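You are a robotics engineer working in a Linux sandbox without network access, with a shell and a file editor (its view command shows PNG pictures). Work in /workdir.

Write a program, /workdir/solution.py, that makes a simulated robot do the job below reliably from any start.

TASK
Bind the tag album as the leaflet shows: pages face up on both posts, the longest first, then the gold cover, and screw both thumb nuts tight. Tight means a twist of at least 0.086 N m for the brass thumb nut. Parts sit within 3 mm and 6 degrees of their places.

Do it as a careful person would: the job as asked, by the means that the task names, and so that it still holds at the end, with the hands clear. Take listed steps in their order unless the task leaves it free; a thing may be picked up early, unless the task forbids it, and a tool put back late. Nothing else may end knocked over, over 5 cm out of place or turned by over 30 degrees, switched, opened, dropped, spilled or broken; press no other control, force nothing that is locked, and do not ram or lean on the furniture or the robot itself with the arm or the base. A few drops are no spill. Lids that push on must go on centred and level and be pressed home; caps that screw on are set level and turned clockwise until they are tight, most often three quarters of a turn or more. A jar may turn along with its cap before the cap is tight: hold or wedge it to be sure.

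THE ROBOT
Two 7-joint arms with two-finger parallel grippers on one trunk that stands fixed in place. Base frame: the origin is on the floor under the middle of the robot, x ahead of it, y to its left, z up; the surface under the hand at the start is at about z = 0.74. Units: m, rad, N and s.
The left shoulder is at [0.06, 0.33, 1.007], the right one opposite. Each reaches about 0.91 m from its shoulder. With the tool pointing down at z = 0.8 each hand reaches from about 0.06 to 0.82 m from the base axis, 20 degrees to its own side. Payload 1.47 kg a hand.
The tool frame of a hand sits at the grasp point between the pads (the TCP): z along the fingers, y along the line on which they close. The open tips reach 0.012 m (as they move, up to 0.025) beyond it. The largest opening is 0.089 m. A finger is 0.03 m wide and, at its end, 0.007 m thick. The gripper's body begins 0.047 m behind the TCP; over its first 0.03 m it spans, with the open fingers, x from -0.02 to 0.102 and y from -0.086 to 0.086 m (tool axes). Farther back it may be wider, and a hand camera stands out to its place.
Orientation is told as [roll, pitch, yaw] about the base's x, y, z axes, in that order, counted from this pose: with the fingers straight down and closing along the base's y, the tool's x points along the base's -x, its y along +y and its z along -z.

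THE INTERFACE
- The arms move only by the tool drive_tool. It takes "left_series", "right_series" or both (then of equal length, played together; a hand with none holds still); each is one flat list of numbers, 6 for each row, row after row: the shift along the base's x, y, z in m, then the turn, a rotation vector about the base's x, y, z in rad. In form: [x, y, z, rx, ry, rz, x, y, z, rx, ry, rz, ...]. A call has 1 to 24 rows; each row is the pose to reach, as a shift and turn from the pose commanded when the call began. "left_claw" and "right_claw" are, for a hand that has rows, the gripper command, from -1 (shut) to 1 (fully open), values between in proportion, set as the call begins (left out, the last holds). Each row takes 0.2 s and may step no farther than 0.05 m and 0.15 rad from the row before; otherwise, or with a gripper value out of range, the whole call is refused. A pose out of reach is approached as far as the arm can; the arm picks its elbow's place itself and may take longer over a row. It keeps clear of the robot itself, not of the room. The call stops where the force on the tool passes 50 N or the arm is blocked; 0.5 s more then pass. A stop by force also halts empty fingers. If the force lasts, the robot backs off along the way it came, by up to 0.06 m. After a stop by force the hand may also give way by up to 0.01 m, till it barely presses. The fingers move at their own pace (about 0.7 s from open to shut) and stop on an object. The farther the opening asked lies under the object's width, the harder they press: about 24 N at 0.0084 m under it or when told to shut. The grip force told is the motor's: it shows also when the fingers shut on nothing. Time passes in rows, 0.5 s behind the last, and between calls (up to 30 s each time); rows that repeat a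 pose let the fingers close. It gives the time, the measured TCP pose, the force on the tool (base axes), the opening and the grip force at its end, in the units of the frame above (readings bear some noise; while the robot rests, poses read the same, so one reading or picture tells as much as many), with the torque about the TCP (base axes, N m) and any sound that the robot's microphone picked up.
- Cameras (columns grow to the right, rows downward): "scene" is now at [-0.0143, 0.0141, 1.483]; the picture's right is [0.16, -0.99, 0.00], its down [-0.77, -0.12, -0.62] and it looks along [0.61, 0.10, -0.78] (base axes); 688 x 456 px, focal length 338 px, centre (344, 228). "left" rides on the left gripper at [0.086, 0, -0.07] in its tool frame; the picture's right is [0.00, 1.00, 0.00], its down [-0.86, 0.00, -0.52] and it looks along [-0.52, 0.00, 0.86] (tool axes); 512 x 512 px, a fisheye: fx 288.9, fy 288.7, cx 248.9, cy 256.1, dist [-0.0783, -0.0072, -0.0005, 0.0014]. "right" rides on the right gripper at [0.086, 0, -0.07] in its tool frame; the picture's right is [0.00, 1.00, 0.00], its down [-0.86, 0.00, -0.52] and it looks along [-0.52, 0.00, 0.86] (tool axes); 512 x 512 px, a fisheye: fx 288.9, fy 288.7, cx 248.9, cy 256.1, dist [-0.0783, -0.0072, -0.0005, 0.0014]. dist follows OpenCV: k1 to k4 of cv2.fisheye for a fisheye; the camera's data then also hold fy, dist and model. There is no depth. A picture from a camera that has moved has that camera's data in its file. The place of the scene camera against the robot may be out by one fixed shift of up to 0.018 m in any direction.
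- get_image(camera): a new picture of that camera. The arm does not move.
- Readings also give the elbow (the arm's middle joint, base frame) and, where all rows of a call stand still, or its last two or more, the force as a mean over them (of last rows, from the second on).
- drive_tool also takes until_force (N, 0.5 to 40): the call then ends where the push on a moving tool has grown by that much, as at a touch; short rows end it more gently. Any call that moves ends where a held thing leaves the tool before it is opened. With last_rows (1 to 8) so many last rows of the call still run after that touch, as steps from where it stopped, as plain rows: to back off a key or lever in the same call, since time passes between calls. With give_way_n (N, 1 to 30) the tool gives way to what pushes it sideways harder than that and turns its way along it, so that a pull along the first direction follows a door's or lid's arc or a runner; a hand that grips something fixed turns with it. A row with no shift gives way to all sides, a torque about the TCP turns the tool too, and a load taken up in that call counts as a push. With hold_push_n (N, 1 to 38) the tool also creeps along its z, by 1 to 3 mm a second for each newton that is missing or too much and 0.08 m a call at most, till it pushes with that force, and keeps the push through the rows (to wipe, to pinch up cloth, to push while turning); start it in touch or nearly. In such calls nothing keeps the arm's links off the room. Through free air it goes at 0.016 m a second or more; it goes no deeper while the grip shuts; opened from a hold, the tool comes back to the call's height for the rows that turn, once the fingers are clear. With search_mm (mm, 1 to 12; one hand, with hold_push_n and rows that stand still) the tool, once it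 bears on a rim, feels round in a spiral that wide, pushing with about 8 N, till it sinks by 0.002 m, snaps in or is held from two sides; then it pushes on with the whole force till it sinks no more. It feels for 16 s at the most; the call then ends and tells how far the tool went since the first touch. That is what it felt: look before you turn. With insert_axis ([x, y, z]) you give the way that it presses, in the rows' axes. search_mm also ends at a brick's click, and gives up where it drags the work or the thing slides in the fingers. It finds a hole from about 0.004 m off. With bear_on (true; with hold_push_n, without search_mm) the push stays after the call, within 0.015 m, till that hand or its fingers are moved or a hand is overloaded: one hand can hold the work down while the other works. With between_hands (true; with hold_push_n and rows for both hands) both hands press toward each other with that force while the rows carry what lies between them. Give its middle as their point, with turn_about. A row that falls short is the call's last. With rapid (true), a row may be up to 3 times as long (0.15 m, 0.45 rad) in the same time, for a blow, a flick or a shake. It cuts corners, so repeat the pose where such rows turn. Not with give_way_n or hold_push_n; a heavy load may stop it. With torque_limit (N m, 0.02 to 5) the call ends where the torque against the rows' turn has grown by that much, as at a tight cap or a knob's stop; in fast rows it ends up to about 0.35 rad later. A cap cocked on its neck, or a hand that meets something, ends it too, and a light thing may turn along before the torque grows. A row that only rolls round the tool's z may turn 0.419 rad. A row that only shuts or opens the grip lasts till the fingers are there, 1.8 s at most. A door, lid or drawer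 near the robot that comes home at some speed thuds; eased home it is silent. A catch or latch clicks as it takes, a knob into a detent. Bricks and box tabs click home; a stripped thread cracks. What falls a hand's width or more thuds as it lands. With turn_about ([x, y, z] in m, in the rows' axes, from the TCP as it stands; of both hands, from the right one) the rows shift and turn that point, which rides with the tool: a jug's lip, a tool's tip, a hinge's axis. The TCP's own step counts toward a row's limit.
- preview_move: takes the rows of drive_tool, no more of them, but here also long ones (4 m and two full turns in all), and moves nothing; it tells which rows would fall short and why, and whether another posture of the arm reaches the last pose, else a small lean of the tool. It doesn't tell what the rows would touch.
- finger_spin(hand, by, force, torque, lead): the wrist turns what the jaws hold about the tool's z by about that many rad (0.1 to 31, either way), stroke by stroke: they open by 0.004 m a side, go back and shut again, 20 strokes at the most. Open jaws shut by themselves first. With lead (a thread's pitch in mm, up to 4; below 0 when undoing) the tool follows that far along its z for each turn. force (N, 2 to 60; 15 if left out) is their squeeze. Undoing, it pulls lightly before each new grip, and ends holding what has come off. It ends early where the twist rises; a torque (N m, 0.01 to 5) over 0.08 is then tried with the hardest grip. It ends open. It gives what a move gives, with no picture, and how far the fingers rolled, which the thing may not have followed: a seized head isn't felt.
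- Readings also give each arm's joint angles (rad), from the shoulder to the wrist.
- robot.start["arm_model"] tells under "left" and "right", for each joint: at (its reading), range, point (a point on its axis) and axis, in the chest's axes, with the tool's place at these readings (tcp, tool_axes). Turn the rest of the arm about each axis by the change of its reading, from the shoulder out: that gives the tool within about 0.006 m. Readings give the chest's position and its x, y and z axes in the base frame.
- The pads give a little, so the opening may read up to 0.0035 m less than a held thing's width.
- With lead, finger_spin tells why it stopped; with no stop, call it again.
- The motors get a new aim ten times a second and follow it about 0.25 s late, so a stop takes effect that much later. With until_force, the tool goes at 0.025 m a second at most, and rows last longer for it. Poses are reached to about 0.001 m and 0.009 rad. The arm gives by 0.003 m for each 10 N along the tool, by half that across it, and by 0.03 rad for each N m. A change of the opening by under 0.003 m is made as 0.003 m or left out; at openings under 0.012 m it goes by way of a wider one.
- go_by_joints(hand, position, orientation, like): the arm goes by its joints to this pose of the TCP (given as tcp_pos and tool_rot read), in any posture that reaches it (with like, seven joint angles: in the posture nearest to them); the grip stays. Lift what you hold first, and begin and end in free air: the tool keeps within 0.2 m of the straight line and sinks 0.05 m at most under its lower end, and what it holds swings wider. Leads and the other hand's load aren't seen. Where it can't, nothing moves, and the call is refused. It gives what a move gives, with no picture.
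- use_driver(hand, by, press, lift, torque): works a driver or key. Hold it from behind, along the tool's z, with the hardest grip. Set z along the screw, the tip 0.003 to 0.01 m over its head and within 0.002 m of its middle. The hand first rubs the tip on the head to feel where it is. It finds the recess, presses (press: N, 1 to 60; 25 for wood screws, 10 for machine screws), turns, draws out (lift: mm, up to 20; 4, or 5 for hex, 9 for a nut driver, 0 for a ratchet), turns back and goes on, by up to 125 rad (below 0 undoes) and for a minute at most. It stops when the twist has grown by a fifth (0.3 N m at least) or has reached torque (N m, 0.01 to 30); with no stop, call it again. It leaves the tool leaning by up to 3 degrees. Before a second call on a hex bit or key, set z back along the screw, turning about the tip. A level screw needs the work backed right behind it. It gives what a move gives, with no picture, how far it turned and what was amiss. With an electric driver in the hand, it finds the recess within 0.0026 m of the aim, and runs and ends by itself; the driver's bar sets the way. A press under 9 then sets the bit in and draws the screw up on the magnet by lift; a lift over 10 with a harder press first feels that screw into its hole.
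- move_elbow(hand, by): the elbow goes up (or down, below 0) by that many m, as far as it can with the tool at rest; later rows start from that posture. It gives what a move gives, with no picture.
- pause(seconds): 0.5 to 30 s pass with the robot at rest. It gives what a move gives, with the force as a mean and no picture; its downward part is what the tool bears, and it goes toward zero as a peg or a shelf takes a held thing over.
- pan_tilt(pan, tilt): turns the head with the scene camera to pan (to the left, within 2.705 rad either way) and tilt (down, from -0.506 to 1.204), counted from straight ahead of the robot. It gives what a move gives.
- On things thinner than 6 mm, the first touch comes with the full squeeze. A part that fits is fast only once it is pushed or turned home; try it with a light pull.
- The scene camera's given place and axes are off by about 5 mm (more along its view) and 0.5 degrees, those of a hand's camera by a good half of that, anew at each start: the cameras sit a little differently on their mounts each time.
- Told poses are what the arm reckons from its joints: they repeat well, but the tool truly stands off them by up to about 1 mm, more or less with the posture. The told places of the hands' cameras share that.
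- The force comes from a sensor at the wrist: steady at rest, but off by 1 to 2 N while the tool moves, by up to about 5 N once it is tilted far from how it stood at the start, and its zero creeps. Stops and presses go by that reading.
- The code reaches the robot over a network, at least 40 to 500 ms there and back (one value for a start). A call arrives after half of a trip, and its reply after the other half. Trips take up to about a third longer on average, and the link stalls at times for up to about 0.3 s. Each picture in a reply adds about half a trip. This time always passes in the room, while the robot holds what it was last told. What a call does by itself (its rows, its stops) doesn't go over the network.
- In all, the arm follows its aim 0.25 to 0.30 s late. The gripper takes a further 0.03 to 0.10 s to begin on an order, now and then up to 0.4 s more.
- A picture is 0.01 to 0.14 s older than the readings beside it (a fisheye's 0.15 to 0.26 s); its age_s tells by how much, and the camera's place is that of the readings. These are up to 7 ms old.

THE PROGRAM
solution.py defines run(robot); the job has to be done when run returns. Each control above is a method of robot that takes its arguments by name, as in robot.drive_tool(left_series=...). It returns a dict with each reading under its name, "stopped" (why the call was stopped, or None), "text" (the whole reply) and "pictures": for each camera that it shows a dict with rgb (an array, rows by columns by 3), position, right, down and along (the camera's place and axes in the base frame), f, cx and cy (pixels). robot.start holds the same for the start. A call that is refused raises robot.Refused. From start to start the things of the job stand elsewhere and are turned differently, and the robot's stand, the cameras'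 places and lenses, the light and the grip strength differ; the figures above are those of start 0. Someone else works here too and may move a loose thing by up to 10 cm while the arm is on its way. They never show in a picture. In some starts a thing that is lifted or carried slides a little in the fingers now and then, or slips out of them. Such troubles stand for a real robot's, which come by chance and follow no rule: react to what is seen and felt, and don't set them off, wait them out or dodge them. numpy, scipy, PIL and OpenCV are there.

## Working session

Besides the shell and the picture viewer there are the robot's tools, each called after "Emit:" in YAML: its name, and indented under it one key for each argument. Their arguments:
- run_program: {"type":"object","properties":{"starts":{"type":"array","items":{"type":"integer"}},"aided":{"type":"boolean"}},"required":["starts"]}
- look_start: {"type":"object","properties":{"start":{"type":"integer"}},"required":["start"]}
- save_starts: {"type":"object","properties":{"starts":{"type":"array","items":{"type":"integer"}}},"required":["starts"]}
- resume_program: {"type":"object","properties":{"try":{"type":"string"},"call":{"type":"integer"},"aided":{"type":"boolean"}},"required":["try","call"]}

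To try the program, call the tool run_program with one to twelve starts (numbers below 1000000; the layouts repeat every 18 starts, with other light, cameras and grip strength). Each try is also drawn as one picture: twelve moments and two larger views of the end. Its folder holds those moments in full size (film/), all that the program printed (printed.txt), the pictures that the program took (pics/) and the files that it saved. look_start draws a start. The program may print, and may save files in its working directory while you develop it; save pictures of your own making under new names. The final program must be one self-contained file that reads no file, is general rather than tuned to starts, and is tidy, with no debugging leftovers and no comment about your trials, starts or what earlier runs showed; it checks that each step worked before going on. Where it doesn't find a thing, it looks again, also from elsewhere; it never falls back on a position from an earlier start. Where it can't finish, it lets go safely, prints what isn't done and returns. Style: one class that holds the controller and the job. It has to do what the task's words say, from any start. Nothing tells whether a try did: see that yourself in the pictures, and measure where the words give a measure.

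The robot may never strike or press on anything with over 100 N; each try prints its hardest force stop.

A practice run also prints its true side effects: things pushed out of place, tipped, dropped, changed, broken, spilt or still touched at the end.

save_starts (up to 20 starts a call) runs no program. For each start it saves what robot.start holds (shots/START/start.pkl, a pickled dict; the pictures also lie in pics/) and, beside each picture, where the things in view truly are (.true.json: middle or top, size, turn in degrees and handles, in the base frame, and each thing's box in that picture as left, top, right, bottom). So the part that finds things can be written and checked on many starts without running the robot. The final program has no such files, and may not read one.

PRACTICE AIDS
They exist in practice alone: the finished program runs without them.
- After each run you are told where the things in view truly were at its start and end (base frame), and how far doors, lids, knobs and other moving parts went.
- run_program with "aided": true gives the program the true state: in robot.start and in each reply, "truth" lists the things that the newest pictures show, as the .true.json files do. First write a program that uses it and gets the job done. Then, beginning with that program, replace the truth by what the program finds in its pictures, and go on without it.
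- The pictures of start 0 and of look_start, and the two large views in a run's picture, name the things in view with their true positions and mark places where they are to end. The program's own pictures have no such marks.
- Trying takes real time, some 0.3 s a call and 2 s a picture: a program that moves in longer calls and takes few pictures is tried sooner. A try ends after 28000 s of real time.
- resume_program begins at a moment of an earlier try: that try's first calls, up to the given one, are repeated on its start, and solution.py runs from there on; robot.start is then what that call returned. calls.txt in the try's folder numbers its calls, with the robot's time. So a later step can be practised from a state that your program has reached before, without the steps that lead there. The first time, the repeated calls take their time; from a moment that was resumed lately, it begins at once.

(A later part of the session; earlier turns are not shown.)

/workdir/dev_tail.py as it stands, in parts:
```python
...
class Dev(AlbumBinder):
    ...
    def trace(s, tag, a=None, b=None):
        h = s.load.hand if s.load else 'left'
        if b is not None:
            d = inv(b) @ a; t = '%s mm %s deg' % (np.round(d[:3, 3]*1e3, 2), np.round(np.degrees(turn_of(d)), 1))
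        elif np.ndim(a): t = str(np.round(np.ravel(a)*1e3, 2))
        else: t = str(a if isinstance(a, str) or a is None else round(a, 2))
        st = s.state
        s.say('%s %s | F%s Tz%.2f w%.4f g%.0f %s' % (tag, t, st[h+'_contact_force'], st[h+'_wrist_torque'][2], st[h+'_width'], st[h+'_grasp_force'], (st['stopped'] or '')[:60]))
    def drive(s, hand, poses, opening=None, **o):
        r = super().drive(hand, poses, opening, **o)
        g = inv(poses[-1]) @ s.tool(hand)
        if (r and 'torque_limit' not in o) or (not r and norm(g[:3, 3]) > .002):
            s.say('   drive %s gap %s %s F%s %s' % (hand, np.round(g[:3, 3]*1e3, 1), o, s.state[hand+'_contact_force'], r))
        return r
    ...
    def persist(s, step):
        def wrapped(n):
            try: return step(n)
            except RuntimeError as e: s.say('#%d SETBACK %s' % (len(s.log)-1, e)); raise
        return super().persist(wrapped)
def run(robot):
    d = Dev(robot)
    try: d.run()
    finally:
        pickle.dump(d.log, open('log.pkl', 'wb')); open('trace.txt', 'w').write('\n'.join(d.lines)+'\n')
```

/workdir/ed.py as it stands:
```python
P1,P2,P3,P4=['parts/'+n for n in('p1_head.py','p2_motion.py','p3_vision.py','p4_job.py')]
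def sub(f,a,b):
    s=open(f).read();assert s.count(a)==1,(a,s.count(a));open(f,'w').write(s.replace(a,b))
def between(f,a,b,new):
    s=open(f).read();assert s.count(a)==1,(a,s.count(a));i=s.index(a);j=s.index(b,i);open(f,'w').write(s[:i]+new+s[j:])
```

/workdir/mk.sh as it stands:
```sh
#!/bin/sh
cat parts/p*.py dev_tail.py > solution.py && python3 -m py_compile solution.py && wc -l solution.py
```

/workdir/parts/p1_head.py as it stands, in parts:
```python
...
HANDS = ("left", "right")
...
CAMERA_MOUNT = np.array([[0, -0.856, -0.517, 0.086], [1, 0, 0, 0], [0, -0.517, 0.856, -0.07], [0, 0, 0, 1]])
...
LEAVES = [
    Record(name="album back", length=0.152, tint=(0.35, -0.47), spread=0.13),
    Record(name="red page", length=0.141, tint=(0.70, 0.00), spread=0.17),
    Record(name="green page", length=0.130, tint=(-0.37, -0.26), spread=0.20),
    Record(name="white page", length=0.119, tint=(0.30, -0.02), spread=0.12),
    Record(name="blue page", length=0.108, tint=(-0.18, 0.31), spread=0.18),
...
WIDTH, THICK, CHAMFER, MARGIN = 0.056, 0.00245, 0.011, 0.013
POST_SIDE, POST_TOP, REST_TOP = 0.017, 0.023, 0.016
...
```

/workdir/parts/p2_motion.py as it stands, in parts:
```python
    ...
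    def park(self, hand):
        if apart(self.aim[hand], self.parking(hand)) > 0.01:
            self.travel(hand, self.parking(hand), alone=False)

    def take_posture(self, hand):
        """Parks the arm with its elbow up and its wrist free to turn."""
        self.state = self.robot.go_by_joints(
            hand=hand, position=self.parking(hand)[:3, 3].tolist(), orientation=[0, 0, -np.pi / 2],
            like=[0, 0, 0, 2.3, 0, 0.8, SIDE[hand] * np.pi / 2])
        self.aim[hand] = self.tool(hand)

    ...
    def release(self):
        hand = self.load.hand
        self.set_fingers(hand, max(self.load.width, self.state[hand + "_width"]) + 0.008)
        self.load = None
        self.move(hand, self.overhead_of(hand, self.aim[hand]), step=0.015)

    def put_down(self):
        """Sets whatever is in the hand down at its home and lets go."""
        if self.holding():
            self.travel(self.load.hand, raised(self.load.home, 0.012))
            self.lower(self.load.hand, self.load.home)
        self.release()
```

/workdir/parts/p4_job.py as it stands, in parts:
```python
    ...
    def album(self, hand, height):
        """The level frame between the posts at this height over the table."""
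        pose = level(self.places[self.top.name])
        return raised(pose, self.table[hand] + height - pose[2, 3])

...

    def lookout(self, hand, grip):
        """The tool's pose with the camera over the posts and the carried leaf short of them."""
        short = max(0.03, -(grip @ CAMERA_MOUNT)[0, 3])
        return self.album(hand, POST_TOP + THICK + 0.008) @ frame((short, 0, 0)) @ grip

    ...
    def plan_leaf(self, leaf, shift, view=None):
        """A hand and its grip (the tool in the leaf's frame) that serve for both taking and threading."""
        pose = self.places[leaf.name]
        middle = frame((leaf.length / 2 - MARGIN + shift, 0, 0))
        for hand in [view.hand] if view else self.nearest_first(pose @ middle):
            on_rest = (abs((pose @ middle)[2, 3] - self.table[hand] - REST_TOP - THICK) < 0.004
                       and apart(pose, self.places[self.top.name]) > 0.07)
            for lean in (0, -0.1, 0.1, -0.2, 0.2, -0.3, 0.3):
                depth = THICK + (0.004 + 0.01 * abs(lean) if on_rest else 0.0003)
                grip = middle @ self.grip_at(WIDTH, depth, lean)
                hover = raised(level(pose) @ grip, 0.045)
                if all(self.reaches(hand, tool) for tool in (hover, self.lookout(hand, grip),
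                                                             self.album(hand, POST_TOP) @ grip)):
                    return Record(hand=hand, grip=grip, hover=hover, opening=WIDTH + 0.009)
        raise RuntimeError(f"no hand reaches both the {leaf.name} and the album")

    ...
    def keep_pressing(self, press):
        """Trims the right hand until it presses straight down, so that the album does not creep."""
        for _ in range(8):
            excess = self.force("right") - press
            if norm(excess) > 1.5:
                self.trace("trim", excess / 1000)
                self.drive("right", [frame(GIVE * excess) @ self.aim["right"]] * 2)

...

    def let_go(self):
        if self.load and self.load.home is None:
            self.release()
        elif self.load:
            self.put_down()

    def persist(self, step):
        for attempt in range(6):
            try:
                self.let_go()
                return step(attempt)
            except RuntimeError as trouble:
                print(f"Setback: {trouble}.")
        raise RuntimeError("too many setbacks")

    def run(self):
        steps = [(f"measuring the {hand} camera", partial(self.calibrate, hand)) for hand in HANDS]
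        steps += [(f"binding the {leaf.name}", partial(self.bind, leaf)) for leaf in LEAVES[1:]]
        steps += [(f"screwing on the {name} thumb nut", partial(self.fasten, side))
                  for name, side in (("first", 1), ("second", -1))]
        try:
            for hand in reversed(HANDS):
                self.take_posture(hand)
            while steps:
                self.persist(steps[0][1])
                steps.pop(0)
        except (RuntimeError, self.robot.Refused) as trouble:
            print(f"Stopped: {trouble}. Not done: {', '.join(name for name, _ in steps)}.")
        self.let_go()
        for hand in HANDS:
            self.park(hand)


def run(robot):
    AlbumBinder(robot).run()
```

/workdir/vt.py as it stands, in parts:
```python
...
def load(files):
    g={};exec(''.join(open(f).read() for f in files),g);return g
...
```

View /workdir/my/a.png

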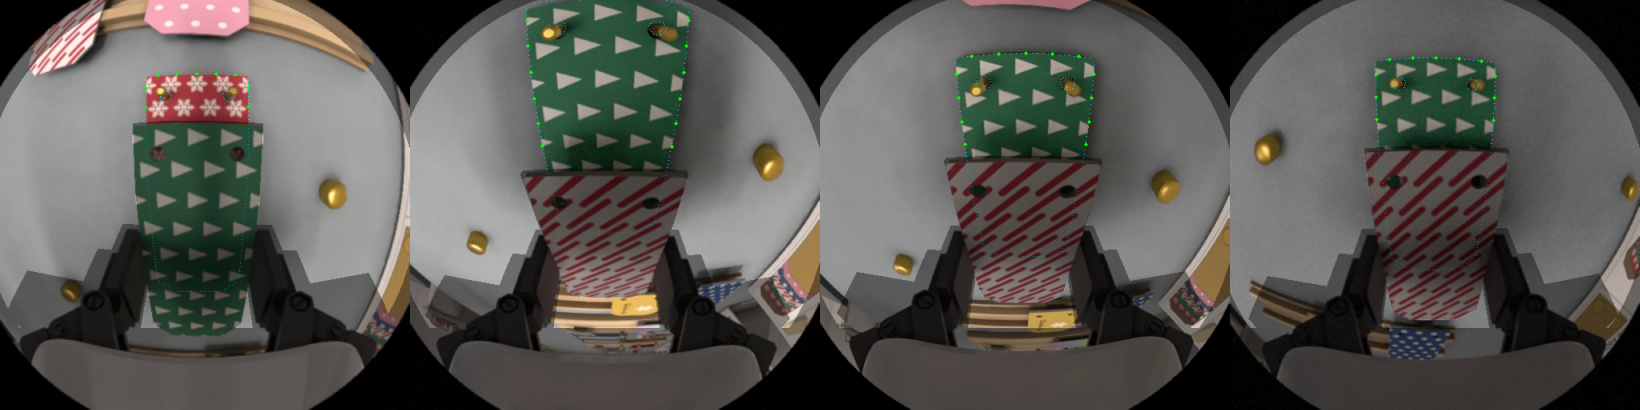

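```bash
cd /workdir && python3 - <<'EOF'
from ed import *
between(P4,'    def lookout(','        return self.album(hand, POST_TOP + THICK','''    def lookout(self, hand, grip):
        """The tool's pose with the carried leaf short of the posts and, if upright, the camera over them."""
        short = 0.03 if abs(grip[0, 2]) > 0.05 else max(0.03, CAMERA_MOUNT[0, 3] - grip[0, 3])
''')
sub(P4,"(0.004 + 0.01 * abs(lean) if on_rest else 0.0003)","(0.004 if on_rest else 0.0003)")
sub(P4,'''            for lean in (0, -0.1, 0.1, -0.2, 0.2, -0.3, 0.3):
                depth = THICK + (0.004 if on_rest else 0.0003)
''','''            depth = THICK + (0.004 if on_rest else 0.0003)
            for lean in (0, -0.1, 0.1, -0.2, 0.2, -0.3, 0.3):
''')
sub(P4,'''                self.trace("trim", excess / 1000)
''','')
between(P4,'    def let_go(','def run(robot)','''    def let_go(self):
        if self.load and self.load.home is None:
            self.release()
        elif self.load:
            self.put_down()

    def get_ready(self, attempt):
        for hand in HANDS if attempt % 2 else reversed(HANDS):
            self.take_posture(hand)

    def stand_clear(self, attempt):
        for hand in reversed(HANDS) if attempt % 2 else HANDS:
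            self.park(hand)

    def persist(self, step):
        """Tries a step, with empty hands, until it works; tells whether it did."""
        for attempt in range(6):
            try:
                self.let_go()
                step(attempt)
                return True
            except (RuntimeError, self.robot.Refused) as trouble:
                print(f"Setback: {trouble}.")
        return False

    def run(self):
        steps = [("getting ready", self.get_ready)]
        steps += [(f"measuring the {hand} camera", partial(self.calibrate, hand)) for hand in HANDS]
        steps += [(f"binding the {leaf.name}", partial(self.bind, leaf)) for leaf in LEAVES[1:]]
        steps += [(f"screwing on the {name} thumb nut", partial(self.fasten, side))
                  for name, side in (("first", 1), ("second", -1))]
        while steps and self.persist(steps[0][1]):
            steps.pop(0)
        if steps:
            print("Not done: " + ", ".join(name for name, _ in steps) + ".")
        if not self.persist(self.stand_clear):
            print("Not done: taking the hands clear.")


''')
sub('dev_tail.py',"(not r and norm(g[:3, 3]) > .002)","(not r and norm(g[:3, 3]) > .002 and s.state[hand+'_contact_force'][2] < 3)")
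sub('dev_tail.py',"except RuntimeError as e","except (RuntimeError, s.robot.Refused) as e")
EOF
./mk.sh
```

```text
885 solution.py
```

Emit:
run_program:
  starts: [114,115,116,117,118,119,121,122,123,124,125,126]

```text
start 114: the program ran to its end; ended at 785 s after 462 calls; force stops 0; side effects: none; picture: runs/014_start114/film.png
truly, at the start (base frame, m): album back middle [0.621, -0.135, 0.751], turned -93.0 degrees; red album page middle [0.558, -0.318, 0.757], turned -93.0 degrees; green album page middle [0.716, 0.001, 0.757], turned -97.0 degrees; white album page middle [0.545, 0.021, 0.757], turned -97.0 degrees; blue album page middle [0.73, -0.328, 0.757], turned -93.0 degrees; pink album page middle [0.631, 0.011, 0.757], turned -97.0 degrees; gold album cover middle [0.644, -0.323, 0.757], turned -93.0 degrees; brass thumb nut middle [0.709, -0.131, 0.747], turned -128.0 degrees; brass thumb nut middle [0.51, -0.206, 0.747], turned -148.0 degrees; page rest middle [0.631, 0.011, 0.748], turned -97.0 degrees; white joy topper middle [0.555, -0.49, 0.765], turned -90.0 degrees; silver jewel middle [0.63, -0.53, 0.765], turned -90.0 degrees; rainbow trimmings board middle [0.64, -0.49, 0.751], turned -90.0 degrees; page rest middle [0.644, -0.323, 0.748], turned -93.0 degrees; berry sprig middle [0.685, -0.529, 0.765], turned -90.0 degrees; thick rainbow tag middle [0.705, -0.457, 0.763], turned -90.0 degrees
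truly, at the end (base frame, m): album back middle [0.626, -0.135, 0.751], turned -95.0 degrees; red album page middle [0.628, -0.13, 0.744], turned -93.0 degrees; green album page middle [0.629, -0.124, 0.746], turned -93.0 degrees; white album page middle [0.629, -0.118, 0.749], turned -93.0 degrees; blue album page middle [0.63, -0.113, 0.751], turned -92.0 degrees; pink album page middle [0.629, -0.108, 0.753], turned -92.0 degrees; gold album cover middle [0.63, -0.102, 0.756], turned -92.0 degrees; brass thumb nut middle [0.614, -0.071, 0.764], turned 80.0 degrees; brass thumb nut middle [0.648, -0.074, 0.764], turned 58.0 degrees; white joy topper middle [0.555, -0.49, 0.765], turned -90.0 degrees; silver jewel middle [0.63, -0.53, 0.765], turned -90.0 degrees; rainbow trimmings board middle [0.64, -0.49, 0.751], turned -90.0 degrees; page rest middle [0.644, -0.323, 0.748], turned -93.0 degrees; berry sprig middle [0.685, -0.529, 0.765], turned -90.0 degrees; thick rainbow tag middle [0.705, -0.457, 0.763], turned -90.0 degrees; fir sprig middle [0.74, -0.528, 0.765], turned -90.0 degrees
Setback: the grasp missed.

start 115: the program ran to its end; ended at 708 s after 425 calls; force stops 0; side effects: none; picture: runs/014_start115/film.png
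truly, at the start (base frame, m): album back middle [0.519, -0.031, 0.751], turned -88.0 degrees; red album page middle [0.509, -0.22, 0.757], turned -90.0 degrees; green album page middle [0.65, 0.173, 0.757], turned -90.0 degrees; white album page middle [0.478, 0.175, 0.757], turned -90.0 degrees; blue album page middle [0.681, -0.22, 0.757], turned -90.0 degrees; pink album page middle [0.564, 0.174, 0.757], turned -90.0 degrees; gold album cover middle [0.595, -0.22, 0.757], turned -90.0 degrees; brass thumb nut middle [0.397, -0.144, 0.747], turned -138.0 degrees; brass thumb nut middle [0.406, -0.056, 0.747], turned -66.0 degrees; white joy topper middle [0.505, -0.39, 0.765], turned -90.0 degrees; silver jewel middle [0.58, -0.43, 0.765], turned -90.0 degrees; page rest middle [0.595, -0.22, 0.748], turned -90.0 degrees; rainbow trimmings board middle [0.59, -0.39, 0.751], turned -90.0 degrees; thick rainbow tag middle [0.655, -0.357, 0.763], turned -90.0 degrees; berry sprig middle [0.635, -0.429, 0.765], turned -90.0 degrees; page rest middle [0.564, 0.174, 0.748], turned -90.0 degrees
truly, at the end (base frame, m): album back middle [0.517, -0.03, 0.751], turned -87.0 degrees; red album page middle [0.517, -0.024, 0.744], turned -87.0 degrees; green album page middle [0.517, -0.018, 0.746], turned -87.0 degrees; white album page middle [0.516, -0.013, 0.749], turned -87.0 degrees; blue album page middle [0.517, -0.007, 0.751], turned -87.0 degrees; pink album page middle [0.515, -0.002, 0.753], turned -87.0 degrees; gold album cover middle [0.516, 0.003, 0.756], turned -87.0 degrees; brass thumb nut middle [0.497, 0.032, 0.764], turned 70.0 degrees; brass thumb nut middle [0.531, 0.034, 0.764], turned 150.0 degrees; white joy topper middle [0.505, -0.39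, 0.765], turned -90.0 degrees; silver jewel middle [0.58, -0.43, 0.765], turned -90.0 degrees; rainbow trimmings board middle [0.59, -0.39, 0.751], turned -90.0 degrees; berry sprig middle [0.635, -0.429, 0.765], turned -90.0 degrees; thick rainbow tag middle [0.655, -0.357, 0.763], turned -90.0 degrees; page rest middle [0.564, 0.174, 0.748], turned -90.0 degrees; fir sprig middle [0.69, -0.428, 0.765], turned -90.0 degrees

start 116: the program ran to its end; ended at 916 s after 465 calls; force stops 0; side effects: none; picture: runs/014_start116/film.png
truly, at the start (base frame, m): album back middle [0.626, 0.01, 0.751], turned -77.0 degrees; red album page middle [0.491, -0.153, 0.757], turned -98.0 degrees; green album page middle [0.717, 0.163, 0.757], turned -93.0 degrees; white album page middle [0.545, 0.171, 0.757], turned -93.0 degrees; blue album page middle [0.661, -0.178, 0.757], turned -98.0 degrees; pink album page middle [0.631, 0.167, 0.757], turned -93.0 degrees; gold album cover middle [0.576, -0.165, 0.757], turned -98.0 degrees; brass thumb nut middle [0.521, -0.011, 0.747], turned -14.0 degrees; brass thumb nut middle [0.715, 0.014, 0.747], turned -33.0 degrees; white joy topper middle [0.555, -0.34, 0.765], turned -90.0 degrees; page rest middle [0.576, -0.165, 0.748], turned -98.0 degrees; rainbow trimmings board middle [0.64, -0.34, 0.751], turned -90.0 degrees; page rest middle [0.631, 0.167, 0.748], turned -93.0 degrees; thick rainbow tag middle [0.705, -0.307, 0.763], turned -90.0 degrees; berry sprig middle [0.685, -0.379, 0.765], turned -90.0 degrees
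truly, at the end (base frame, m): album back middle [0.626, 0.016, 0.751], turned -77.0 degrees; red album page middle [0.625, 0.022, 0.744], turned -76.0 degrees; green album page middle [0.623, 0.027, 0.746], turned -77.0 degrees; white album page middle [0.623, 0.032, 0.749], turned -76.0 degrees; blue album page middle [0.621, 0.038, 0.751], turned -77.0 degrees; pink album page middle [0.619, 0.043, 0.753], turned -78.0 degrees; gold album cover middle [0.618, 0.048, 0.756], turned -78.0 degrees; brass thumb nut middle [0.628, 0.081, 0.764], turned -145.0 degrees; brass thumb nut middle [0.595, 0.073, 0.764], turned -168.0 degrees; white joy topper middle [0.555, -0.34, 0.765], turned -90.0 degrees; silver jewel middle [0.63, -0.38, 0.765], turned -90.0 degrees; rainbow trimmings board middle [0.64, -0.34, 0.751], turned -90.0 degrees; berry sprig middle [0.685, -0.379, 0.765], turned -90.0 degrees; page rest middle [0.631, 0.167, 0.748], turned -93.0 degrees; thick rainbow tag middle [0.705, -0.307, 0.763], turned -90.0 degrees; page rest middle [0.576, -0.165, 0.748], turned -98.0 degrees
Setback: the grasp missed.

start 117: the program ran to its end; ended at 734 s after 448 calls; force stops 0; side effects: none; picture: runs/014_start117/film.png
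truly, at the start (base frame, m): album back middle [0.598, -0.04, 0.751], turned -79.0 degrees; red album page middle [0.562, -0.278, 0.757], turned -92.0 degrees; green album page middle [0.709, 0.11, 0.757], turned -93.0 degrees; white album page middle [0.537, 0.12, 0.757], turned -93.0 degrees; blue album page middle [0.734, -0.285, 0.757], turned -92.0 degrees; pink album page middle [0.623, 0.115, 0.757], turned -93.0 degrees; gold album cover middle [0.648, -0.281, 0.757], turned -92.0 degrees; brass thumb nut middle [0.678, -0.193, 0.747], turned -72.0 degrees; brass thumb nut middle [0.752, -0.013, 0.747], turned 83.0 degrees; white joy topper middle [0.555, -0.44, 0.765], turned -90.0 degrees; page rest middle [0.648, -0.281, 0.748], turned -92.0 degrees; silver jewel middle [0.63, -0.48, 0.765], turned -90.0 degrees; rainbow trimmings board middle [0.64, -0.44, 0.751], turned -90.0 degrees; thick rainbow tag middle [0.705, -0.407, 0.763], turned -90.0 degrees; berry sprig middle [0.685, -0.48, 0.765], turned -90.0 degrees; page rest middle [0.623, 0.115, 0.748], turned -93.0 degrees
truly, at the end (base frame, m): album back middle [0.598, -0.039, 0.751], turned -79.0 degrees; red album page middle [0.596, -0.034, 0.744], turned -79.0 degrees; green album page middle [0.595, -0.028, 0.746], turned -79.0 degrees; white album page middle [0.593, -0.024, 0.749], turned -81.0 degrees; blue album page middle [0.592, -0.018, 0.751], turned -81.0 degrees; pink album page middle [0.591, -0.013, 0.753], turned -81.0 degrees; gold album cover middle [0.59, -0.007, 0.756], turned -81.0 degrees; brass thumb nut middle [0.569, 0.019, 0.764], turned 152.0 degrees; brass thumb nut middle [0.602, 0.026, 0.764], turned -48.0 degrees; white joy topper middle [0.555, -0.44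, 0.765], turned -90.0 degrees; silver jewel middle [0.63, -0.48, 0.765], turned -90.0 degrees; rainbow trimmings board middle [0.64, -0.44, 0.751], turned -90.0 degrees; berry sprig middle [0.685, -0.48, 0.765], turned -90.0 degrees; thick rainbow tag middle [0.705, -0.407, 0.763], turned -90.0 degrees; page rest middle [0.648, -0.281, 0.748], turned -92.0 degrees; fir sprig middle [0.74, -0.479, 0.765], turned -90.0 degrees

start 118: the program ran to its end; ended at 703 s after 439 calls; force stops 0; side effects: none; picture: runs/014_start118/film.png
truly, at the start (base frame, m): album back middle [0.624, 0.042, 0.751], turned -78.0 degrees; red album page middle [0.483, -0.152, 0.757], turned -102.0 degrees; green album page middle [0.734, 0.215, 0.757], turned -85.0 degrees; white album page middle [0.562, 0.2, 0.757], turned -85.0 degrees; blue album page middle [0.651, -0.189, 0.757], turned -102.0 degrees; pink album page middle [0.648, 0.208, 0.757], turned -85.0 degrees; gold album cover middle [0.567, -0.171, 0.757], turned -102.0 degrees; brass thumb nut middle [0.526, 0.068, 0.747], turned 87.0 degrees; brass thumb nut middle [0.671, -0.078, 0.747], turned -46.0 degrees; white joy topper middle [0.555, -0.34, 0.765], turned -90.0 degrees; page rest middle [0.567, -0.171, 0.748], turned -102.0 degrees; page rest middle [0.648, 0.208, 0.748], turned -85.0 degrees; silver jewel middle [0.63, -0.38, 0.765], turned -90.0 degrees; rainbow trimmings board middle [0.64, -0.34, 0.751], turned -90.0 degrees; thick rainbow tag middle [0.705, -0.307, 0.763], turned -90.0 degrees; berry sprig middle [0.685, -0.379, 0.765], turned -90.0 degrees
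truly, at the end (base frame, m): album back middle [0.623, 0.043, 0.751], turned -76.0 degrees; red album page middle [0.622, 0.048, 0.744], turned -76.0 degrees; green album page middle [0.621, 0.053, 0.746], turned -76.0 degrees; white album page middle [0.619, 0.059, 0.749], turned -76.0 degrees; blue album page middle [0.618, 0.064, 0.751], turned -77.0 degrees; pink album page middle [0.617, 0.069, 0.753], turned -76.0 degrees; gold album cover middle [0.615, 0.074, 0.756], turned -76.0 degrees; brass thumb nut middle [0.625, 0.108, 0.764], turned -58.0 degrees; brass thumb nut middle [0.592, 0.1, 0.764], turned 152.0 degrees; white joy topper middle [0.555, -0.34, 0.765], turned -90.0 degrees; silver jewel middle [0.63, -0.38, 0.765], turned -90.0 degrees; rainbow trimmings board middle [0.64, -0.34, 0.751], turned -90.0 degrees; berry sprig middle [0.685, -0.379, 0.765], turned -90.0 degrees; page rest middle [0.648, 0.208, 0.748], turned -85.0 degrees; page rest middle [0.567, -0.171, 0.748], turned -102.0 degrees; thick rainbow tag middle [0.705, -0.307, 0.763], turned -90.0 degrees

start 119: the program ran to its end; ended at 876 s after 437 calls; force stops 0; side effects: none; picture: runs/014_start119/film.png
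truly, at the start (base frame, m): album back middle [0.602, 0.001, 0.751], turned -71.0 degrees; red album page middle [0.518, -0.178, 0.757], turned -92.0 degrees; green album page middle [0.732, 0.147, 0.757], turned -100.0 degrees; white album page middle [0.563, 0.178, 0.757], turned -100.0 degrees; blue album page middle [0.69, -0.183, 0.757], turned -92.0 degrees; pink album page middle [0.648, 0.162, 0.757], turned -100.0 degrees; gold album cover middle [0.604, -0.181, 0.757], turned -92.0 degrees; brass thumb nut middle [0.474, 0.054, 0.747], turned -32.0 degrees; brass thumb nut middle [0.831, 0.218, 0.747], turned -27.0 degrees; page rest middle [0.604, -0.181, 0.748], turned -92.0 degrees; white joy topper middle [0.555, -0.34, 0.765], turned -90.0 degrees; page rest middle [0.648, 0.162, 0.748], turned -100.0 degrees; rainbow trimmings board middle [0.64, -0.34, 0.751], turned -90.0 degrees; silver jewel middle [0.63, -0.38, 0.765], turned -90.0 degrees; thick rainbow tag middle [0.705, -0.307, 0.763], turned -90.0 degrees; berry sprig middle [0.685, -0.379, 0.765], turned -90.0 degrees
truly, at the end (base frame, m): album back middle [0.603, 0.001, 0.751], turned -71.0 degrees; red album page middle [0.601, 0.006, 0.744], turned -71.0 degrees; green album page middle [0.599, 0.011, 0.746], turned -71.0 degrees; white album page middle [0.598, 0.017, 0.749], turned -71.0 degrees; blue album page middle [0.595, 0.021, 0.751], turned -71.0 degrees; pink album page middle [0.594, 0.027, 0.753], turned -71.0 degrees; gold album cover middle [0.591, 0.032, 0.756], turned -71.0 degrees; brass thumb nut middle [0.598, 0.066, 0.764], turned -159.0 degrees; brass thumb nut middle [0.566, 0.055, 0.764], turned -174.0 degrees; white joy topper middle [0.555, -0.34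, 0.765], turned -90.0 degrees; silver jewel middle [0.63, -0.38, 0.765], turned -90.0 degrees; rainbow trimmings board middle [0.64, -0.34, 0.751], turned -90.0 degrees; berry sprig middle [0.685, -0.379, 0.765], turned -90.0 degrees; thick rainbow tag middle [0.705, -0.307, 0.763], turned -90.0 degrees; page rest middle [0.648, 0.162, 0.748], turned -100.0 degrees; page rest middle [0.604, -0.181, 0.748], turned -92.0 degrees

start 121: the program ran to its end; ended at 755 s after 451 calls; force stops 0; side effects: none; picture: runs/014_start121/film.png
truly, at the start (base frame, m): album back middle [0.523, -0.066, 0.751], turned -81.0 degrees; red album page middle [0.502, -0.234, 0.757], turned -85.0 degrees; green album page middle [0.623, 0.138, 0.757], turned -76.0 degrees; white album page middle [0.456, 0.095, 0.757], turned -76.0 degrees; blue album page middle [0.673, -0.218, 0.757], turned -85.0 degrees; pink album page middle [0.539, 0.116, 0.757], turned -76.0 degrees; gold album cover middle [0.588, -0.226, 0.757], turned -85.0 degrees; brass thumb nut middle [0.601, -0.124, 0.747], turned 23.0 degrees; brass thumb nut middle [0.653, -0.103, 0.747], turned 150.0 degrees; page rest middle [0.539, 0.116, 0.748], turned -76.0 degrees; white joy topper middle [0.505, -0.39, 0.765], turned -90.0 degrees; page rest middle [0.588, -0.226, 0.748], turned -85.0 degrees; rainbow trimmings board middle [0.59, -0.39, 0.751], turned -90.0 degrees; silver jewel middle [0.58, -0.43, 0.765], turned -90.0 degrees; thick rainbow tag middle [0.655, -0.357, 0.763], turned -90.0 degrees; berry sprig middle [0.635, -0.429, 0.765], turned -90.0 degrees
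truly, at the end (base frame, m): album back middle [0.522, -0.064, 0.751], turned -80.0 degrees; red album page middle [0.521, -0.058, 0.744], turned -80.0 degrees; green album page middle [0.52, -0.053, 0.746], turned -80.0 degrees; white album page middle [0.519, -0.048, 0.749], turned -80.0 degrees; blue album page middle [0.518, -0.043, 0.751], turned -80.0 degrees; pink album page middle [0.517, -0.037, 0.753], turned -80.0 degrees; gold album cover middle [0.516, -0.032, 0.756], turned -80.0 degrees; brass thumb nut middle [0.528, 0.001, 0.764], turned -120.0 degrees; brass thumb nut middle [0.494, -0.005, 0.764], turned 9.0 degrees; white joy topper middle [0.505, -0.39, 0.765], turned -90.0 degrees; silver jewel middle [0.58, -0.43, 0.765], turned -90.0 degrees; rainbow trimmings board middle [0.59, -0.39, 0.751], turned -90.0 degrees; berry sprig middle [0.635, -0.429, 0.765], turned -90.0 degrees; thick rainbow tag middle [0.655, -0.357, 0.763], turned -90.0 degrees; fir sprig middle [0.69, -0.428, 0.765], turned -90.0 degrees; page rest middle [0.588, -0.226, 0.748], turned -85.0 degrees
Setback: the grasp missed.

start 122: the program ran to its end; ended at 674 s after 382 calls; force stops 0; side effects: none; picture: runs/014_start122/film.png
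truly, at the start (base frame, m): album back middle [0.581, -0.043, 0.751], turned -88.0 degrees; red album page middle [0.477, -0.232, 0.757], turned -85.0 degrees; green album page middle [0.669, 0.158, 0.757], turned -91.0 degrees; white album page middle [0.497, 0.16, 0.757], turned -91.0 degrees; blue album page middle [0.648, -0.215, 0.757], turned -85.0 degrees; pink album page middle [0.583, 0.159, 0.757], turned -91.0 degrees; gold album cover middle [0.563, -0.224, 0.757], turned -85.0 degrees; brass thumb nut middle [0.67, -0.015, 0.747], turned 151.0 degrees; brass thumb nut middle [0.484, -0.047, 0.747], turned -152.0 degrees; white joy topper middle [0.505, -0.39, 0.765], turned -90.0 degrees; silver jewel middle [0.58, -0.43, 0.765], turned -90.0 degrees; page rest middle [0.563, -0.224, 0.748], turned -85.0 degrees; rainbow trimmings board middle [0.59, -0.39, 0.751], turned -90.0 degrees; thick rainbow tag middle [0.655, -0.357, 0.763], turned -90.0 degrees; berry sprig middle [0.635, -0.429, 0.765], turned -90.0 degrees; page rest middle [0.583, 0.159, 0.748], turned -91.0 degrees
truly, at the end (base frame, m): album back middle [0.583, -0.042, 0.751], turned -89.0 degrees; red album page middle [0.582, -0.036, 0.744], turned -88.0 degrees; green album page middle [0.582, -0.031, 0.746], turned -88.0 degrees; white album page middle [0.582, -0.026, 0.749], turned -88.0 degrees; blue album page middle [0.582, -0.02, 0.751], turned -88.0 degrees; pink album page middle [0.582, -0.015, 0.753], turned -89.0 degrees; gold album cover middle [0.581, -0.01, 0.756], turned -89.0 degrees; brass thumb nut middle [0.711, -0.104, 0.749], turned 26.0 degrees; white joy topper middle [0.505, -0.39, 0.765], turned -90.0 degrees; silver jewel middle [0.58, -0.43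, 0.765], turned -90.0 degrees; rainbow trimmings board middle [0.59, -0.39, 0.751], turned -90.0 degrees; berry sprig middle [0.635, -0.429, 0.765], turned -90.0 degrees; thick rainbow tag middle [0.655, -0.357, 0.763], turned -90.0 degrees; page rest middle [0.563, -0.223, 0.748], turned -85.0 degrees; fir sprig middle [0.69, -0.428, 0.765], turned -90.0 degrees; page rest middle [0.583, 0.159, 0.748], turned -91.0 degrees
Setback: the left arm was stopped: stopped in row 5 (left hand): the held thing left the tool; the commanded pose is now the measured one.
Setback: the grasp missed.
Setback: the grasp missed.
Setback: the grasp missed.
Setback: the grasp missed.
Setback: the grasp missed.
Not done: screwing on the second thumb nut.

start 123: the program ran to its end; ended at 768 s after 432 calls; force stops 0; side effects: none; picture: runs/014_start123/film.png
truly, at the start (base frame, m): album back middle [0.535, -0.054, 0.751], turned -105.0 degrees; red album page middle [0.454, -0.267, 0.757], turned -87.0 degrees; green album page middle [0.636, 0.105, 0.757], turned -92.0 degrees; white album page middle [0.465, 0.111, 0.757], turned -92.0 degrees; blue album page middle [0.626, -0.257, 0.757], turned -87.0 degrees; pink album page middle [0.551, 0.108, 0.757], turned -92.0 degrees; gold album cover middle [0.54, -0.262, 0.757], turned -87.0 degrees; brass thumb nut middle [0.636, 0.007, 0.747], turned -127.0 degrees; brass thumb nut middle [0.62, -0.062, 0.747], turned -88.0 degrees; page rest middle [0.551, 0.108, 0.748], turned -92.0 degrees; page rest middle [0.54, -0.262, 0.748], turned -87.0 degrees; white joy topper middle [0.505, -0.44, 0.765], turned -90.0 degrees; rainbow trimmings board middle [0.59, -0.44, 0.751], turned -90.0 degrees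; silver jewel middle [0.58, -0.48, 0.765], turned -90.0 degrees; thick rainbow tag middle [0.655, -0.407, 0.763], turned -90.0 degrees; berry sprig middle [0.635, -0.479, 0.765], turned -90.0 degrees
truly, at the end (base frame, m): album back middle [0.534, -0.049, 0.751], turned -103.0 degrees; red album page middle [0.538, -0.044, 0.744], turned -101.0 degrees; green album page middle [0.539, -0.039, 0.746], turned -101.0 degrees; white album page middle [0.54, -0.034, 0.749], turned -100.0 degrees; blue album page middle [0.542, -0.028, 0.751], turned -100.0 degrees; pink album page middle [0.543, -0.023, 0.753], turned -100.0 degrees; gold album cover middle [0.542, -0.017, 0.756], turned -103.0 degrees; brass thumb nut middle [0.565, 0.009, 0.764], turned 79.0 degrees; brass thumb nut middle [0.532, 0.016, 0.764], turned 71.0 degrees; white joy topper middle [0.505, -0.44, 0.765], turned -90.0 degrees; silver jewel middle [0.58, -0.48, 0.765], turned -90.0 degrees; rainbow trimmings board middle [0.59, -0.44, 0.751], turned -90.0 degrees; berry sprig middle [0.635, -0.479, 0.765], turned -90.0 degrees; page rest middle [0.54, -0.262, 0.748], turned -87.0 degrees; thick rainbow tag middle [0.655, -0.407, 0.763], turned -90.0 degrees; fir sprig middle [0.69, -0.478, 0.765], turned -90.0 degrees

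start 124: the program ran to its end; ended at 866 s after 440 calls; force stops 0; side effects: none; picture: runs/014_start124/film.png
truly, at the start (base frame, m): album back middle [0.562, -0.054, 0.751], turned -91.0 degrees; red album page middle [0.467, -0.208, 0.757], turned -91.0 degrees; green album page middle [0.68, 0.151, 0.757], turned -82.0 degrees; white album page middle [0.51, 0.126, 0.757], turned -82.0 degrees; blue album page middle [0.639, -0.211, 0.757], turned -91.0 degrees; pink album page middle [0.595, 0.138, 0.757], turned -82.0 degrees; gold album cover middle [0.553, -0.21, 0.757], turned -91.0 degrees; brass thumb nut middle [0.684, -0.08, 0.747], turned -26.0 degrees; brass thumb nut middle [0.46, -0.093, 0.747], turned 145.0 degrees; white joy topper middle [0.505, -0.39, 0.765], turned -90.0 degrees; silver jewel middle [0.58, -0.43, 0.765], turned -90.0 degrees; rainbow trimmings board middle [0.59, -0.39, 0.751], turned -90.0 degrees; page rest middle [0.553, -0.21, 0.748], turned -91.0 degrees; page rest middle [0.595, 0.138, 0.748], turned -82.0 degrees; thick rainbow tag middle [0.655, -0.357, 0.763], turned -90.0 degrees; berry sprig middle [0.635, -0.429, 0.765], turned -90.0 degrees
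truly, at the end (base frame, m): album back middle [0.562, -0.052, 0.751], turned -89.0 degrees; red album page middle [0.566, -0.047, 0.744], turned -87.0 degrees; green album page middle [0.565, -0.041, 0.746], turned -86.0 degrees; white album page middle [0.565, -0.036, 0.749], turned -86.0 degrees; blue album page middle [0.564, -0.03, 0.751], turned -87.0 degrees; pink album page middle [0.564, -0.025, 0.753], turned -87.0 degrees; gold album cover middle [0.563, -0.019, 0.756], turned -87.0 degrees; brass thumb nut middle [0.578, 0.011, 0.764], turned -176.0 degrees; brass thumb nut middle [0.544, 0.01, 0.764], turned -3.0 degrees; white joy topper middle [0.505, -0.39, 0.765], turned -90.0 degrees; silver jewel middle [0.58, -0.43, 0.765], turned -90.0 degrees; rainbow trimmings board middle [0.59, -0.39, 0.751], turned -90.0 degrees; berry sprig middle [0.635, -0.429, 0.765], turned -90.0 degrees; thick rainbow tag middle [0.655, -0.357, 0.763], turned -90.0 degrees; fir sprig middle [0.69, -0.428, 0.765], turned -90.0 degrees; page rest middle [0.553, -0.21, 0.748], turned -91.0 degrees

start 125: the program ran to its end; ended at 769 s after 438 calls; force stops 0; side effects: none; picture: runs/014_start125/film.png
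truly, at the start (base frame, m): album back middle [0.649, -0.083, 0.751], turned -87.0 degrees; red album page middle [0.6, -0.26, 0.757], turned -99.0 degrees; green album page middle [0.676, 0.089, 0.757], turned -101.0 degrees; white album page middle [0.507, 0.121, 0.757], turned -101.0 degrees; blue album page middle [0.77, -0.286, 0.757], turned -99.0 degrees; pink album page middle [0.591, 0.105, 0.757], turned -101.0 degrees; gold album cover middle [0.685, -0.273, 0.757], turned -99.0 degrees; brass thumb nut middle [0.527, -0.091, 0.747], turned 100.0 degrees; brass thumb nut middle [0.673, -0.351, 0.747], turned 7.0 degrees; white joy topper middle [0.605, -0.44, 0.765], turned -90.0 degrees; page rest middle [0.591, 0.105, 0.748], turned -101.0 degrees; page rest middle [0.685, -0.273, 0.748], turned -99.0 degrees; rainbow trimmings board middle [0.69, -0.44, 0.751], turned -90.0 degrees
truly, at the end (base frame, m): album back middle [0.654, -0.082, 0.751], turned -88.0 degrees; red album page middle [0.655, -0.077, 0.744], turned -87.0 degrees; green album page middle [0.656, -0.071, 0.746], turned -86.0 degrees; white album page middle [0.656, -0.065, 0.749], turned -85.0 degrees; blue album page middle [0.656, -0.06, 0.751], turned -85.0 degrees; pink album page middle [0.655, -0.054, 0.753], turned -85.0 degrees; gold album cover middle [0.655, -0.049, 0.756], turned -85.0 degrees; brass thumb nut middle [0.669, -0.019, 0.764], turned -38.0 degrees; brass thumb nut middle [0.635, -0.02, 0.764], turned -152.0 degrees; white joy topper middle [0.605, -0.44, 0.765], turned -90.0 degrees; silver jewel middle [0.68, -0.48, 0.765], turned -90.0 degrees; rainbow trimmings board middle [0.69, -0.44, 0.751], turned -90.0 degrees; berry sprig middle [0.735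, -0.479, 0.765], turned -90.0 degrees; page rest middle [0.685, -0.273, 0.748], turned -99.0 degrees; page rest middle [0.591, 0.105, 0.748], turned -101.0 degrees; thick rainbow tag middle [0.755, -0.407, 0.763], turned -90.0 degrees

start 126: the program ran to its end; ended at 819 s after 422 calls; force stops 0; side effects: none; picture: runs/014_start126/film.png
truly, at the start (base frame, m): album back middle [0.605, 0.097, 0.751], turned -59.0 degrees; red album page middle [0.541, -0.121, 0.757], turned -98.0 degrees; green album page middle [0.719, 0.261, 0.757], turned -88.0 degrees; white album page middle [0.547, 0.254, 0.757], turned -88.0 degrees; blue album page middle [0.712, -0.144, 0.757], turned -98.0 degrees; pink album page middle [0.633, 0.258, 0.757], turned -88.0 degrees; gold album cover middle [0.627, -0.133, 0.757], turned -98.0 degrees; brass thumb nut middle [0.39, 0.074, 0.747], turned 51.0 degrees; brass thumb nut middle [0.642, -0.026, 0.747], turned 168.0 degrees; white joy topper middle [0.555, -0.29, 0.765], turned -90.0 degrees; silver jewel middle [0.63, -0.33, 0.765], turned -90.0 degrees; rainbow trimmings board middle [0.64, -0.29, 0.751], turned -90.0 degrees; berry sprig middle [0.685, -0.329, 0.765], turned -90.0 degrees; thick rainbow tag middle [0.705, -0.257, 0.763], turned -90.0 degrees; page rest middle [0.627, -0.133, 0.748], turned -98.0 degrees; fir sprig middle [0.74, -0.328, 0.765], turned -90.0 degrees
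truly, at the end (base frame, m): album back middle [0.606, 0.1, 0.751], turned -58.0 degrees; red album page middle [0.602, 0.105, 0.744], turned -58.0 degrees; green album page middle [0.599, 0.11, 0.746], turned -58.0 degrees; white album page middle [0.597, 0.114, 0.749], turned -58.0 degrees; blue album page middle [0.592, 0.118, 0.751], turned -59.0 degrees; pink album page middle [0.591, 0.123, 0.753], turned -59.0 degrees; gold album cover middle [0.587, 0.127, 0.756], turned -59.0 degrees; brass thumb nut middle [0.558, 0.145, 0.764], turned -66.0 degrees; brass thumb nut middle [0.587, 0.163, 0.764], turned 51.0 degrees; white joy topper middle [0.555, -0.29, 0.765], turned -90.0 degrees; silver jewel middle [0.63, -0.33, 0.765], turned -90.0 degrees; page rest middle [0.633, 0.258, 0.748], turned -88.0 degrees; rainbow trimmings board middle [0.64, -0.29, 0.751], turned -90.0 degrees; berry sprig middle [0.685, -0.329, 0.765], turned -90.0 degrees; burgundy trimmings board middle [0.64, -0.66, 0.751], turned -90.0 degrees; sample card middle [0.735, -0.475, 0.745], turned -90.0 degrees
```

```bash
cd /workdir; rm -rf parts_v2; cp -r parts parts_v2; python3 summ.py 014 | sed 's/c(q[0-9.]* s/c(/g; s/g2[0-9]!/!/g; s/g1[0-9]!/!/g' | cut -c1-330; awk '$1>465' runs/014_start122/trace.txt | cut -c1-170 | head -30
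```

```text
014_start114 t=774.8 | red:r -13 | green:r 0.20 -11 | white:l 0.20 -9 | blue:r -6 | pink:l 0.20 -4 | gold:r -2 | thumb:l c(0.67 0.0 -0.2) set-1.9 p4.9 33.84Tz-0.13! 33.87Tz-0.12! 34.12Tz0.13g28 | thumb:r 
    **505.1 #48 SETBACK the grasp missed** | thumb:r | thumb:l c(0.66 0.2 -0.3) set-1.8 p4.7 35.34Tz-0.11! 35.57Tz-0.14! 35.82Tz0.07g28
014_start115 t=698.6 | red:r -14 | green:l -12 | white:l -10 | blue:r -6 | pink:l -5 | gold:r -2 | thumb:l c(0.58 0.2 0.5) set-1.1 p4.9 33.67Tz-0.08! 33.84Tz-0.10! 34.09Tz0.17g28 | thumb:l c(0.60 0.3 0.5) set-1.0 p5.0 34.09Tz-0.08! 34.65Tz-0.08! 34.9Tz0.11g28
014_start116 t=905.3 | red:r -15 | green:l -10 | white:l -9 | blue:r -5 | pink:l -4 | gold:r -2 | thumb:l 
    **363.5 #42 SETBACK the grasp missed** | thumb:l c(0.60 0.5 0.3) set-2.1 p4.8 33.71Tz-0.08! 33.81Tz-0.12! 34.06Tz0.15g28 | thumb:l 0.15 | thumb:l c(0.61 1.7 0.3) set-1.3 p3.8 2.14Tz0.01g28 3.28Tz0.02g28 6.74Tz0.01g29 34.83Tz-0.09! 34.89Tz-0.17! 35.14Tz0.10g28
014_start117 t=725.4 | red:r -14 | green:l -1 | white:l -8 | blue:r -8 | pink:l -4 | gold:r -2 | thumb:r 0.30 | thumb:l c(0.54 0.2 0.0) set-1.8 p5.0 33.9Tz-0.04! 33.91Tz-0.02! 34.16Tz0.11g20 | thumb:r | thumb:l c(0.52 -0.2 -0.3) set-1.7 p4.8 34.14Tz-0.07! 34.2Tz-0.04! 34.45Tz0.16g20
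014_start118 t=693.8 | red:r -14 | green:l -11 | white:l -9 | blue:r -6 | pink:l <slid [-0.3 -0.02 -1.67] mm [ 1.9 -0. -0.2] deg> -5 | gold:r -1 | thumb:l c(0.59 0.2 -0.2) set-1.6 p4.9 33.83Tz-0.05! 33.86Tz-0.05! 34.11Tz0.18g28 | thumb:r | thumb:l c(0.59 -0.0 -0.2) set-1.4 p4.9 34.52Tz-0.10! 34.55Tz-0.11! 34.8Tz0.20g28
014_start119 t=865.2 | red:r -14 | green:l -1 | white:l -9 | blue:r <slid [ 0.01 0.46 -0.07] mm [-2.1 -0.2 -0. ] deg> -6 | pink:l -5 | gold:r -2 | thumb:l c(0.58 -0.2 0.2) set-1.2 p5.1 33.7Tz-0.02! 33.92Tz-0.08! 34.17Tz0.21g28 | thumb:l 0.30 | thumb:l c(0.57 0.0 0.0) set-1.1 p5.5 34.15Tz-0.07! 34.31Tz-0.09! 34.56Tz0.13g28
014_start121 t=746.2 | red:r -14 | green:l -11 | white:l -9 | blue:r -6 | pink:l -4 | gold:r -2 | thumb:l c(0.55 -0.2 -0.0) set-1.5 p5.0 33.89Tz-0.13! 34.15Tz-0.12! 34.4Tz0.14g23 | thumb:r 
    **487.6 #47 SETBACK the grasp missed** | thumb:r | thumb:l c(0.57 0.7 0.0) set-2.8 p4.9 34.11Tz-0.07! 34.19Tz-0.08! 34.44Tz0.11g23
014_start122 t=667.0 | red:r -14 | green:l <slid [-0.08 0.21 -1.91] mm [1.1 0. 0.1] deg> -14 | white:l -9 | blue:r -8 | pink:l -3 | gold:r <slid [ 0.3 -0.05 -2.05] mm [ 1.5 0.5 -0. ] deg> -4 | thumb:l c(0.55 0.2 0.7) set-1.8 p4.6 33.78Tz-0.03! 33.97Tz-0.09! 34.22Tz0.19g26 | thumb:l 
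    **500.4 #47 SETBACK the left arm was stopped: stopped in row 5 (left hand): the held thing left the tool; the commande** | thumb:r 
    **541.4 #52 SETBACK the grasp missed** | thumb:r 
    **572.6 #56 SETBACK the grasp missed** | thumb:r 
    **603.9 #60 SETBACK the grasp missed** | thumb:r 
    **635.5 #64 SETBACK the grasp missed** | thumb:r 
    **667.0 #68 SETBACK the grasp missed**
014_start123 t=758.6 | red:r -14 | green:l -12 | white:l -10 | blue:r -7 | pink:l -4 | gold:r -2 | thumb:l c(0.61 0.2 0.3) set-1.5 p4.3 33.72Tz-0.08! 33.86Tz-0.09! 34.11Tz0.16g28 | thumb:l c(0.63 0.7 0.2) set-1.1 p5.2 2.14Tz0.04g28 3.3Tz0.01g28 4.45Tz0.03g28 5.6Tz0.04g28 6.76Tz0.03g28 7.91Tz0.02g28 36.05Tz-0.08! 36.08Tz-0.11! 36
014_start124 t=855.8 | red:r -14 | green:l -11 | white:l -10 | blue:r -6 | pink:l -3 | gold:r -2 | thumb:r | thumb:l c(0.57 0.0 0.0) set-1.2 p4.6 33.72Tz-0.04! 33.91Tz-0.09! 34.16Tz0.17g28 | thumb:l c(0.59 1.0 -0.2) set-1.8 p4.6 34.26Tz-0.10! 34.31Tz-0.06! 34.56Tz0.16g28
014_start125 t=759.5 | red:r -15 | green:l 0.20 -11 | white:l 0.10 -10 | blue:r -7 | pink:l 0.10 -4 | gold:r -2 | thumb:l c(0.58 1.2 0.5) set-1.6 p4.6 33.78Tz-0.08! 33.9Tz-0.09! 34.15Tz0.14g28 | thumb:r | thumb:l c(0.56 0.8 0.5) set-1.4 p5.3 34.56Tz-0.06! 34.58Tz-0.03! 34.83Tz0.08g28
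014_start126 t=808.7 | red:r -14 | green:l -11 | white:l -9 | blue:r -6 | pink:l -4 | gold:r -1 | thumb:l c(0.58 0.3 0.0) set-2.4 p5.2 33.84Tz-0.04! 33.87Tz-0.04! 34.12Tz0.18g28 | thumb:l c(0.60 0.5 -0.0) set-2.0 p5.0 34.33Tz-0.03! 34.54Tz-0.07! 34.79Tz0.18g28
 466.5 stroke 33.97 | F[0.0, 0.7, -0.3] Tz-0.09 w0.0176 g27 stopped in row 3 (left hand): the torque grew by the amount 
 468.0 stroke 34.22 | F[1.1, 0.3, 0.0] Tz0.19 w0.0176 g26 
 488.7 #46 note thumb nut (array([ 0.6701, -0.0155,  0.7396]), array([0., 0.]))
 494.2 #47 note thumb nut (array([ 0.67  , -0.0159,  0.7396]), array([0., 0.]))
 494.2 take thumb nut left lean 0.00
 498.9 took None | F[0.1, 0.4, -0.3] Tz0.00 w0.0176 g27 
 500.4    drive left gap [-1.2 59.2  3.2] {} F[0.3, 0.5, -0.7] stopped in row 5 (left hand): the held thing left the tool; the commanded pose is now the measured one
 500.4 #47 SETBACK the left arm was stopped: stopped in row 5 (left hand): the held thing left the tool; the commanded pose is now the measured one
 522.0 #50 note thumb nut (array([ 0.7281, -0.0229,  0.7396]), array([0., 0.]))
 531.5 #51 note thumb nut (array([ 0.7094, -0.1065,  0.7391]), array([0., 0.]))
 536.2 #52 note thumb nut (array([ 0.7087, -0.1049,  0.7391]), array([0., 0.]))
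 536.2 take thumb nut right lean 0.00
 541.4 #52 SETBACK the grasp missed
 558.9 #55 note thumb nut (array([ 0.7115, -0.1058,  0.7396]), array([0., 0.]))
 567.6 #56 note thumb nut (array([ 0.7096, -0.1052,  0.7391]), array([0., 0.]))
 567.6 take thumb nut right lean 0.00
 572.6 #56 SETBACK the grasp missed
 590.3 #59 note thumb nut (array([ 0.7124, -0.106 ,  0.7396]), array([0., 0.]))
 598.9 #60 note thumb nut (array([ 0.7103, -0.105 ,  0.7391]), array([0., 0.]))
 598.9 take thumb nut right lean 0.00
 603.9 #60 SETBACK the grasp missed
 621.7 #63 note thumb nut (array([ 0.7126, -0.106 ,  0.7396]), array([0., 0.]))
 630.5 #64 note thumb nut (array([ 0.7112, -0.1045,  0.7391]), array([0., 0.]))
 630.5 take thumb nut right lean 0.00
 635.5 #64 SETBACK the grasp missed
 653.1 #67 note thumb nut (array([ 0.7135, -0.1057,  0.7396]), array([0., 0.]))
 661.8 #68 note thumb nut (array([ 0.7116, -0.1049,  0.7391]), array([0., 0.]))
 661.8 take thumb nut right lean 0.00
 667.0 #68 SETBACK the grasp missed
```

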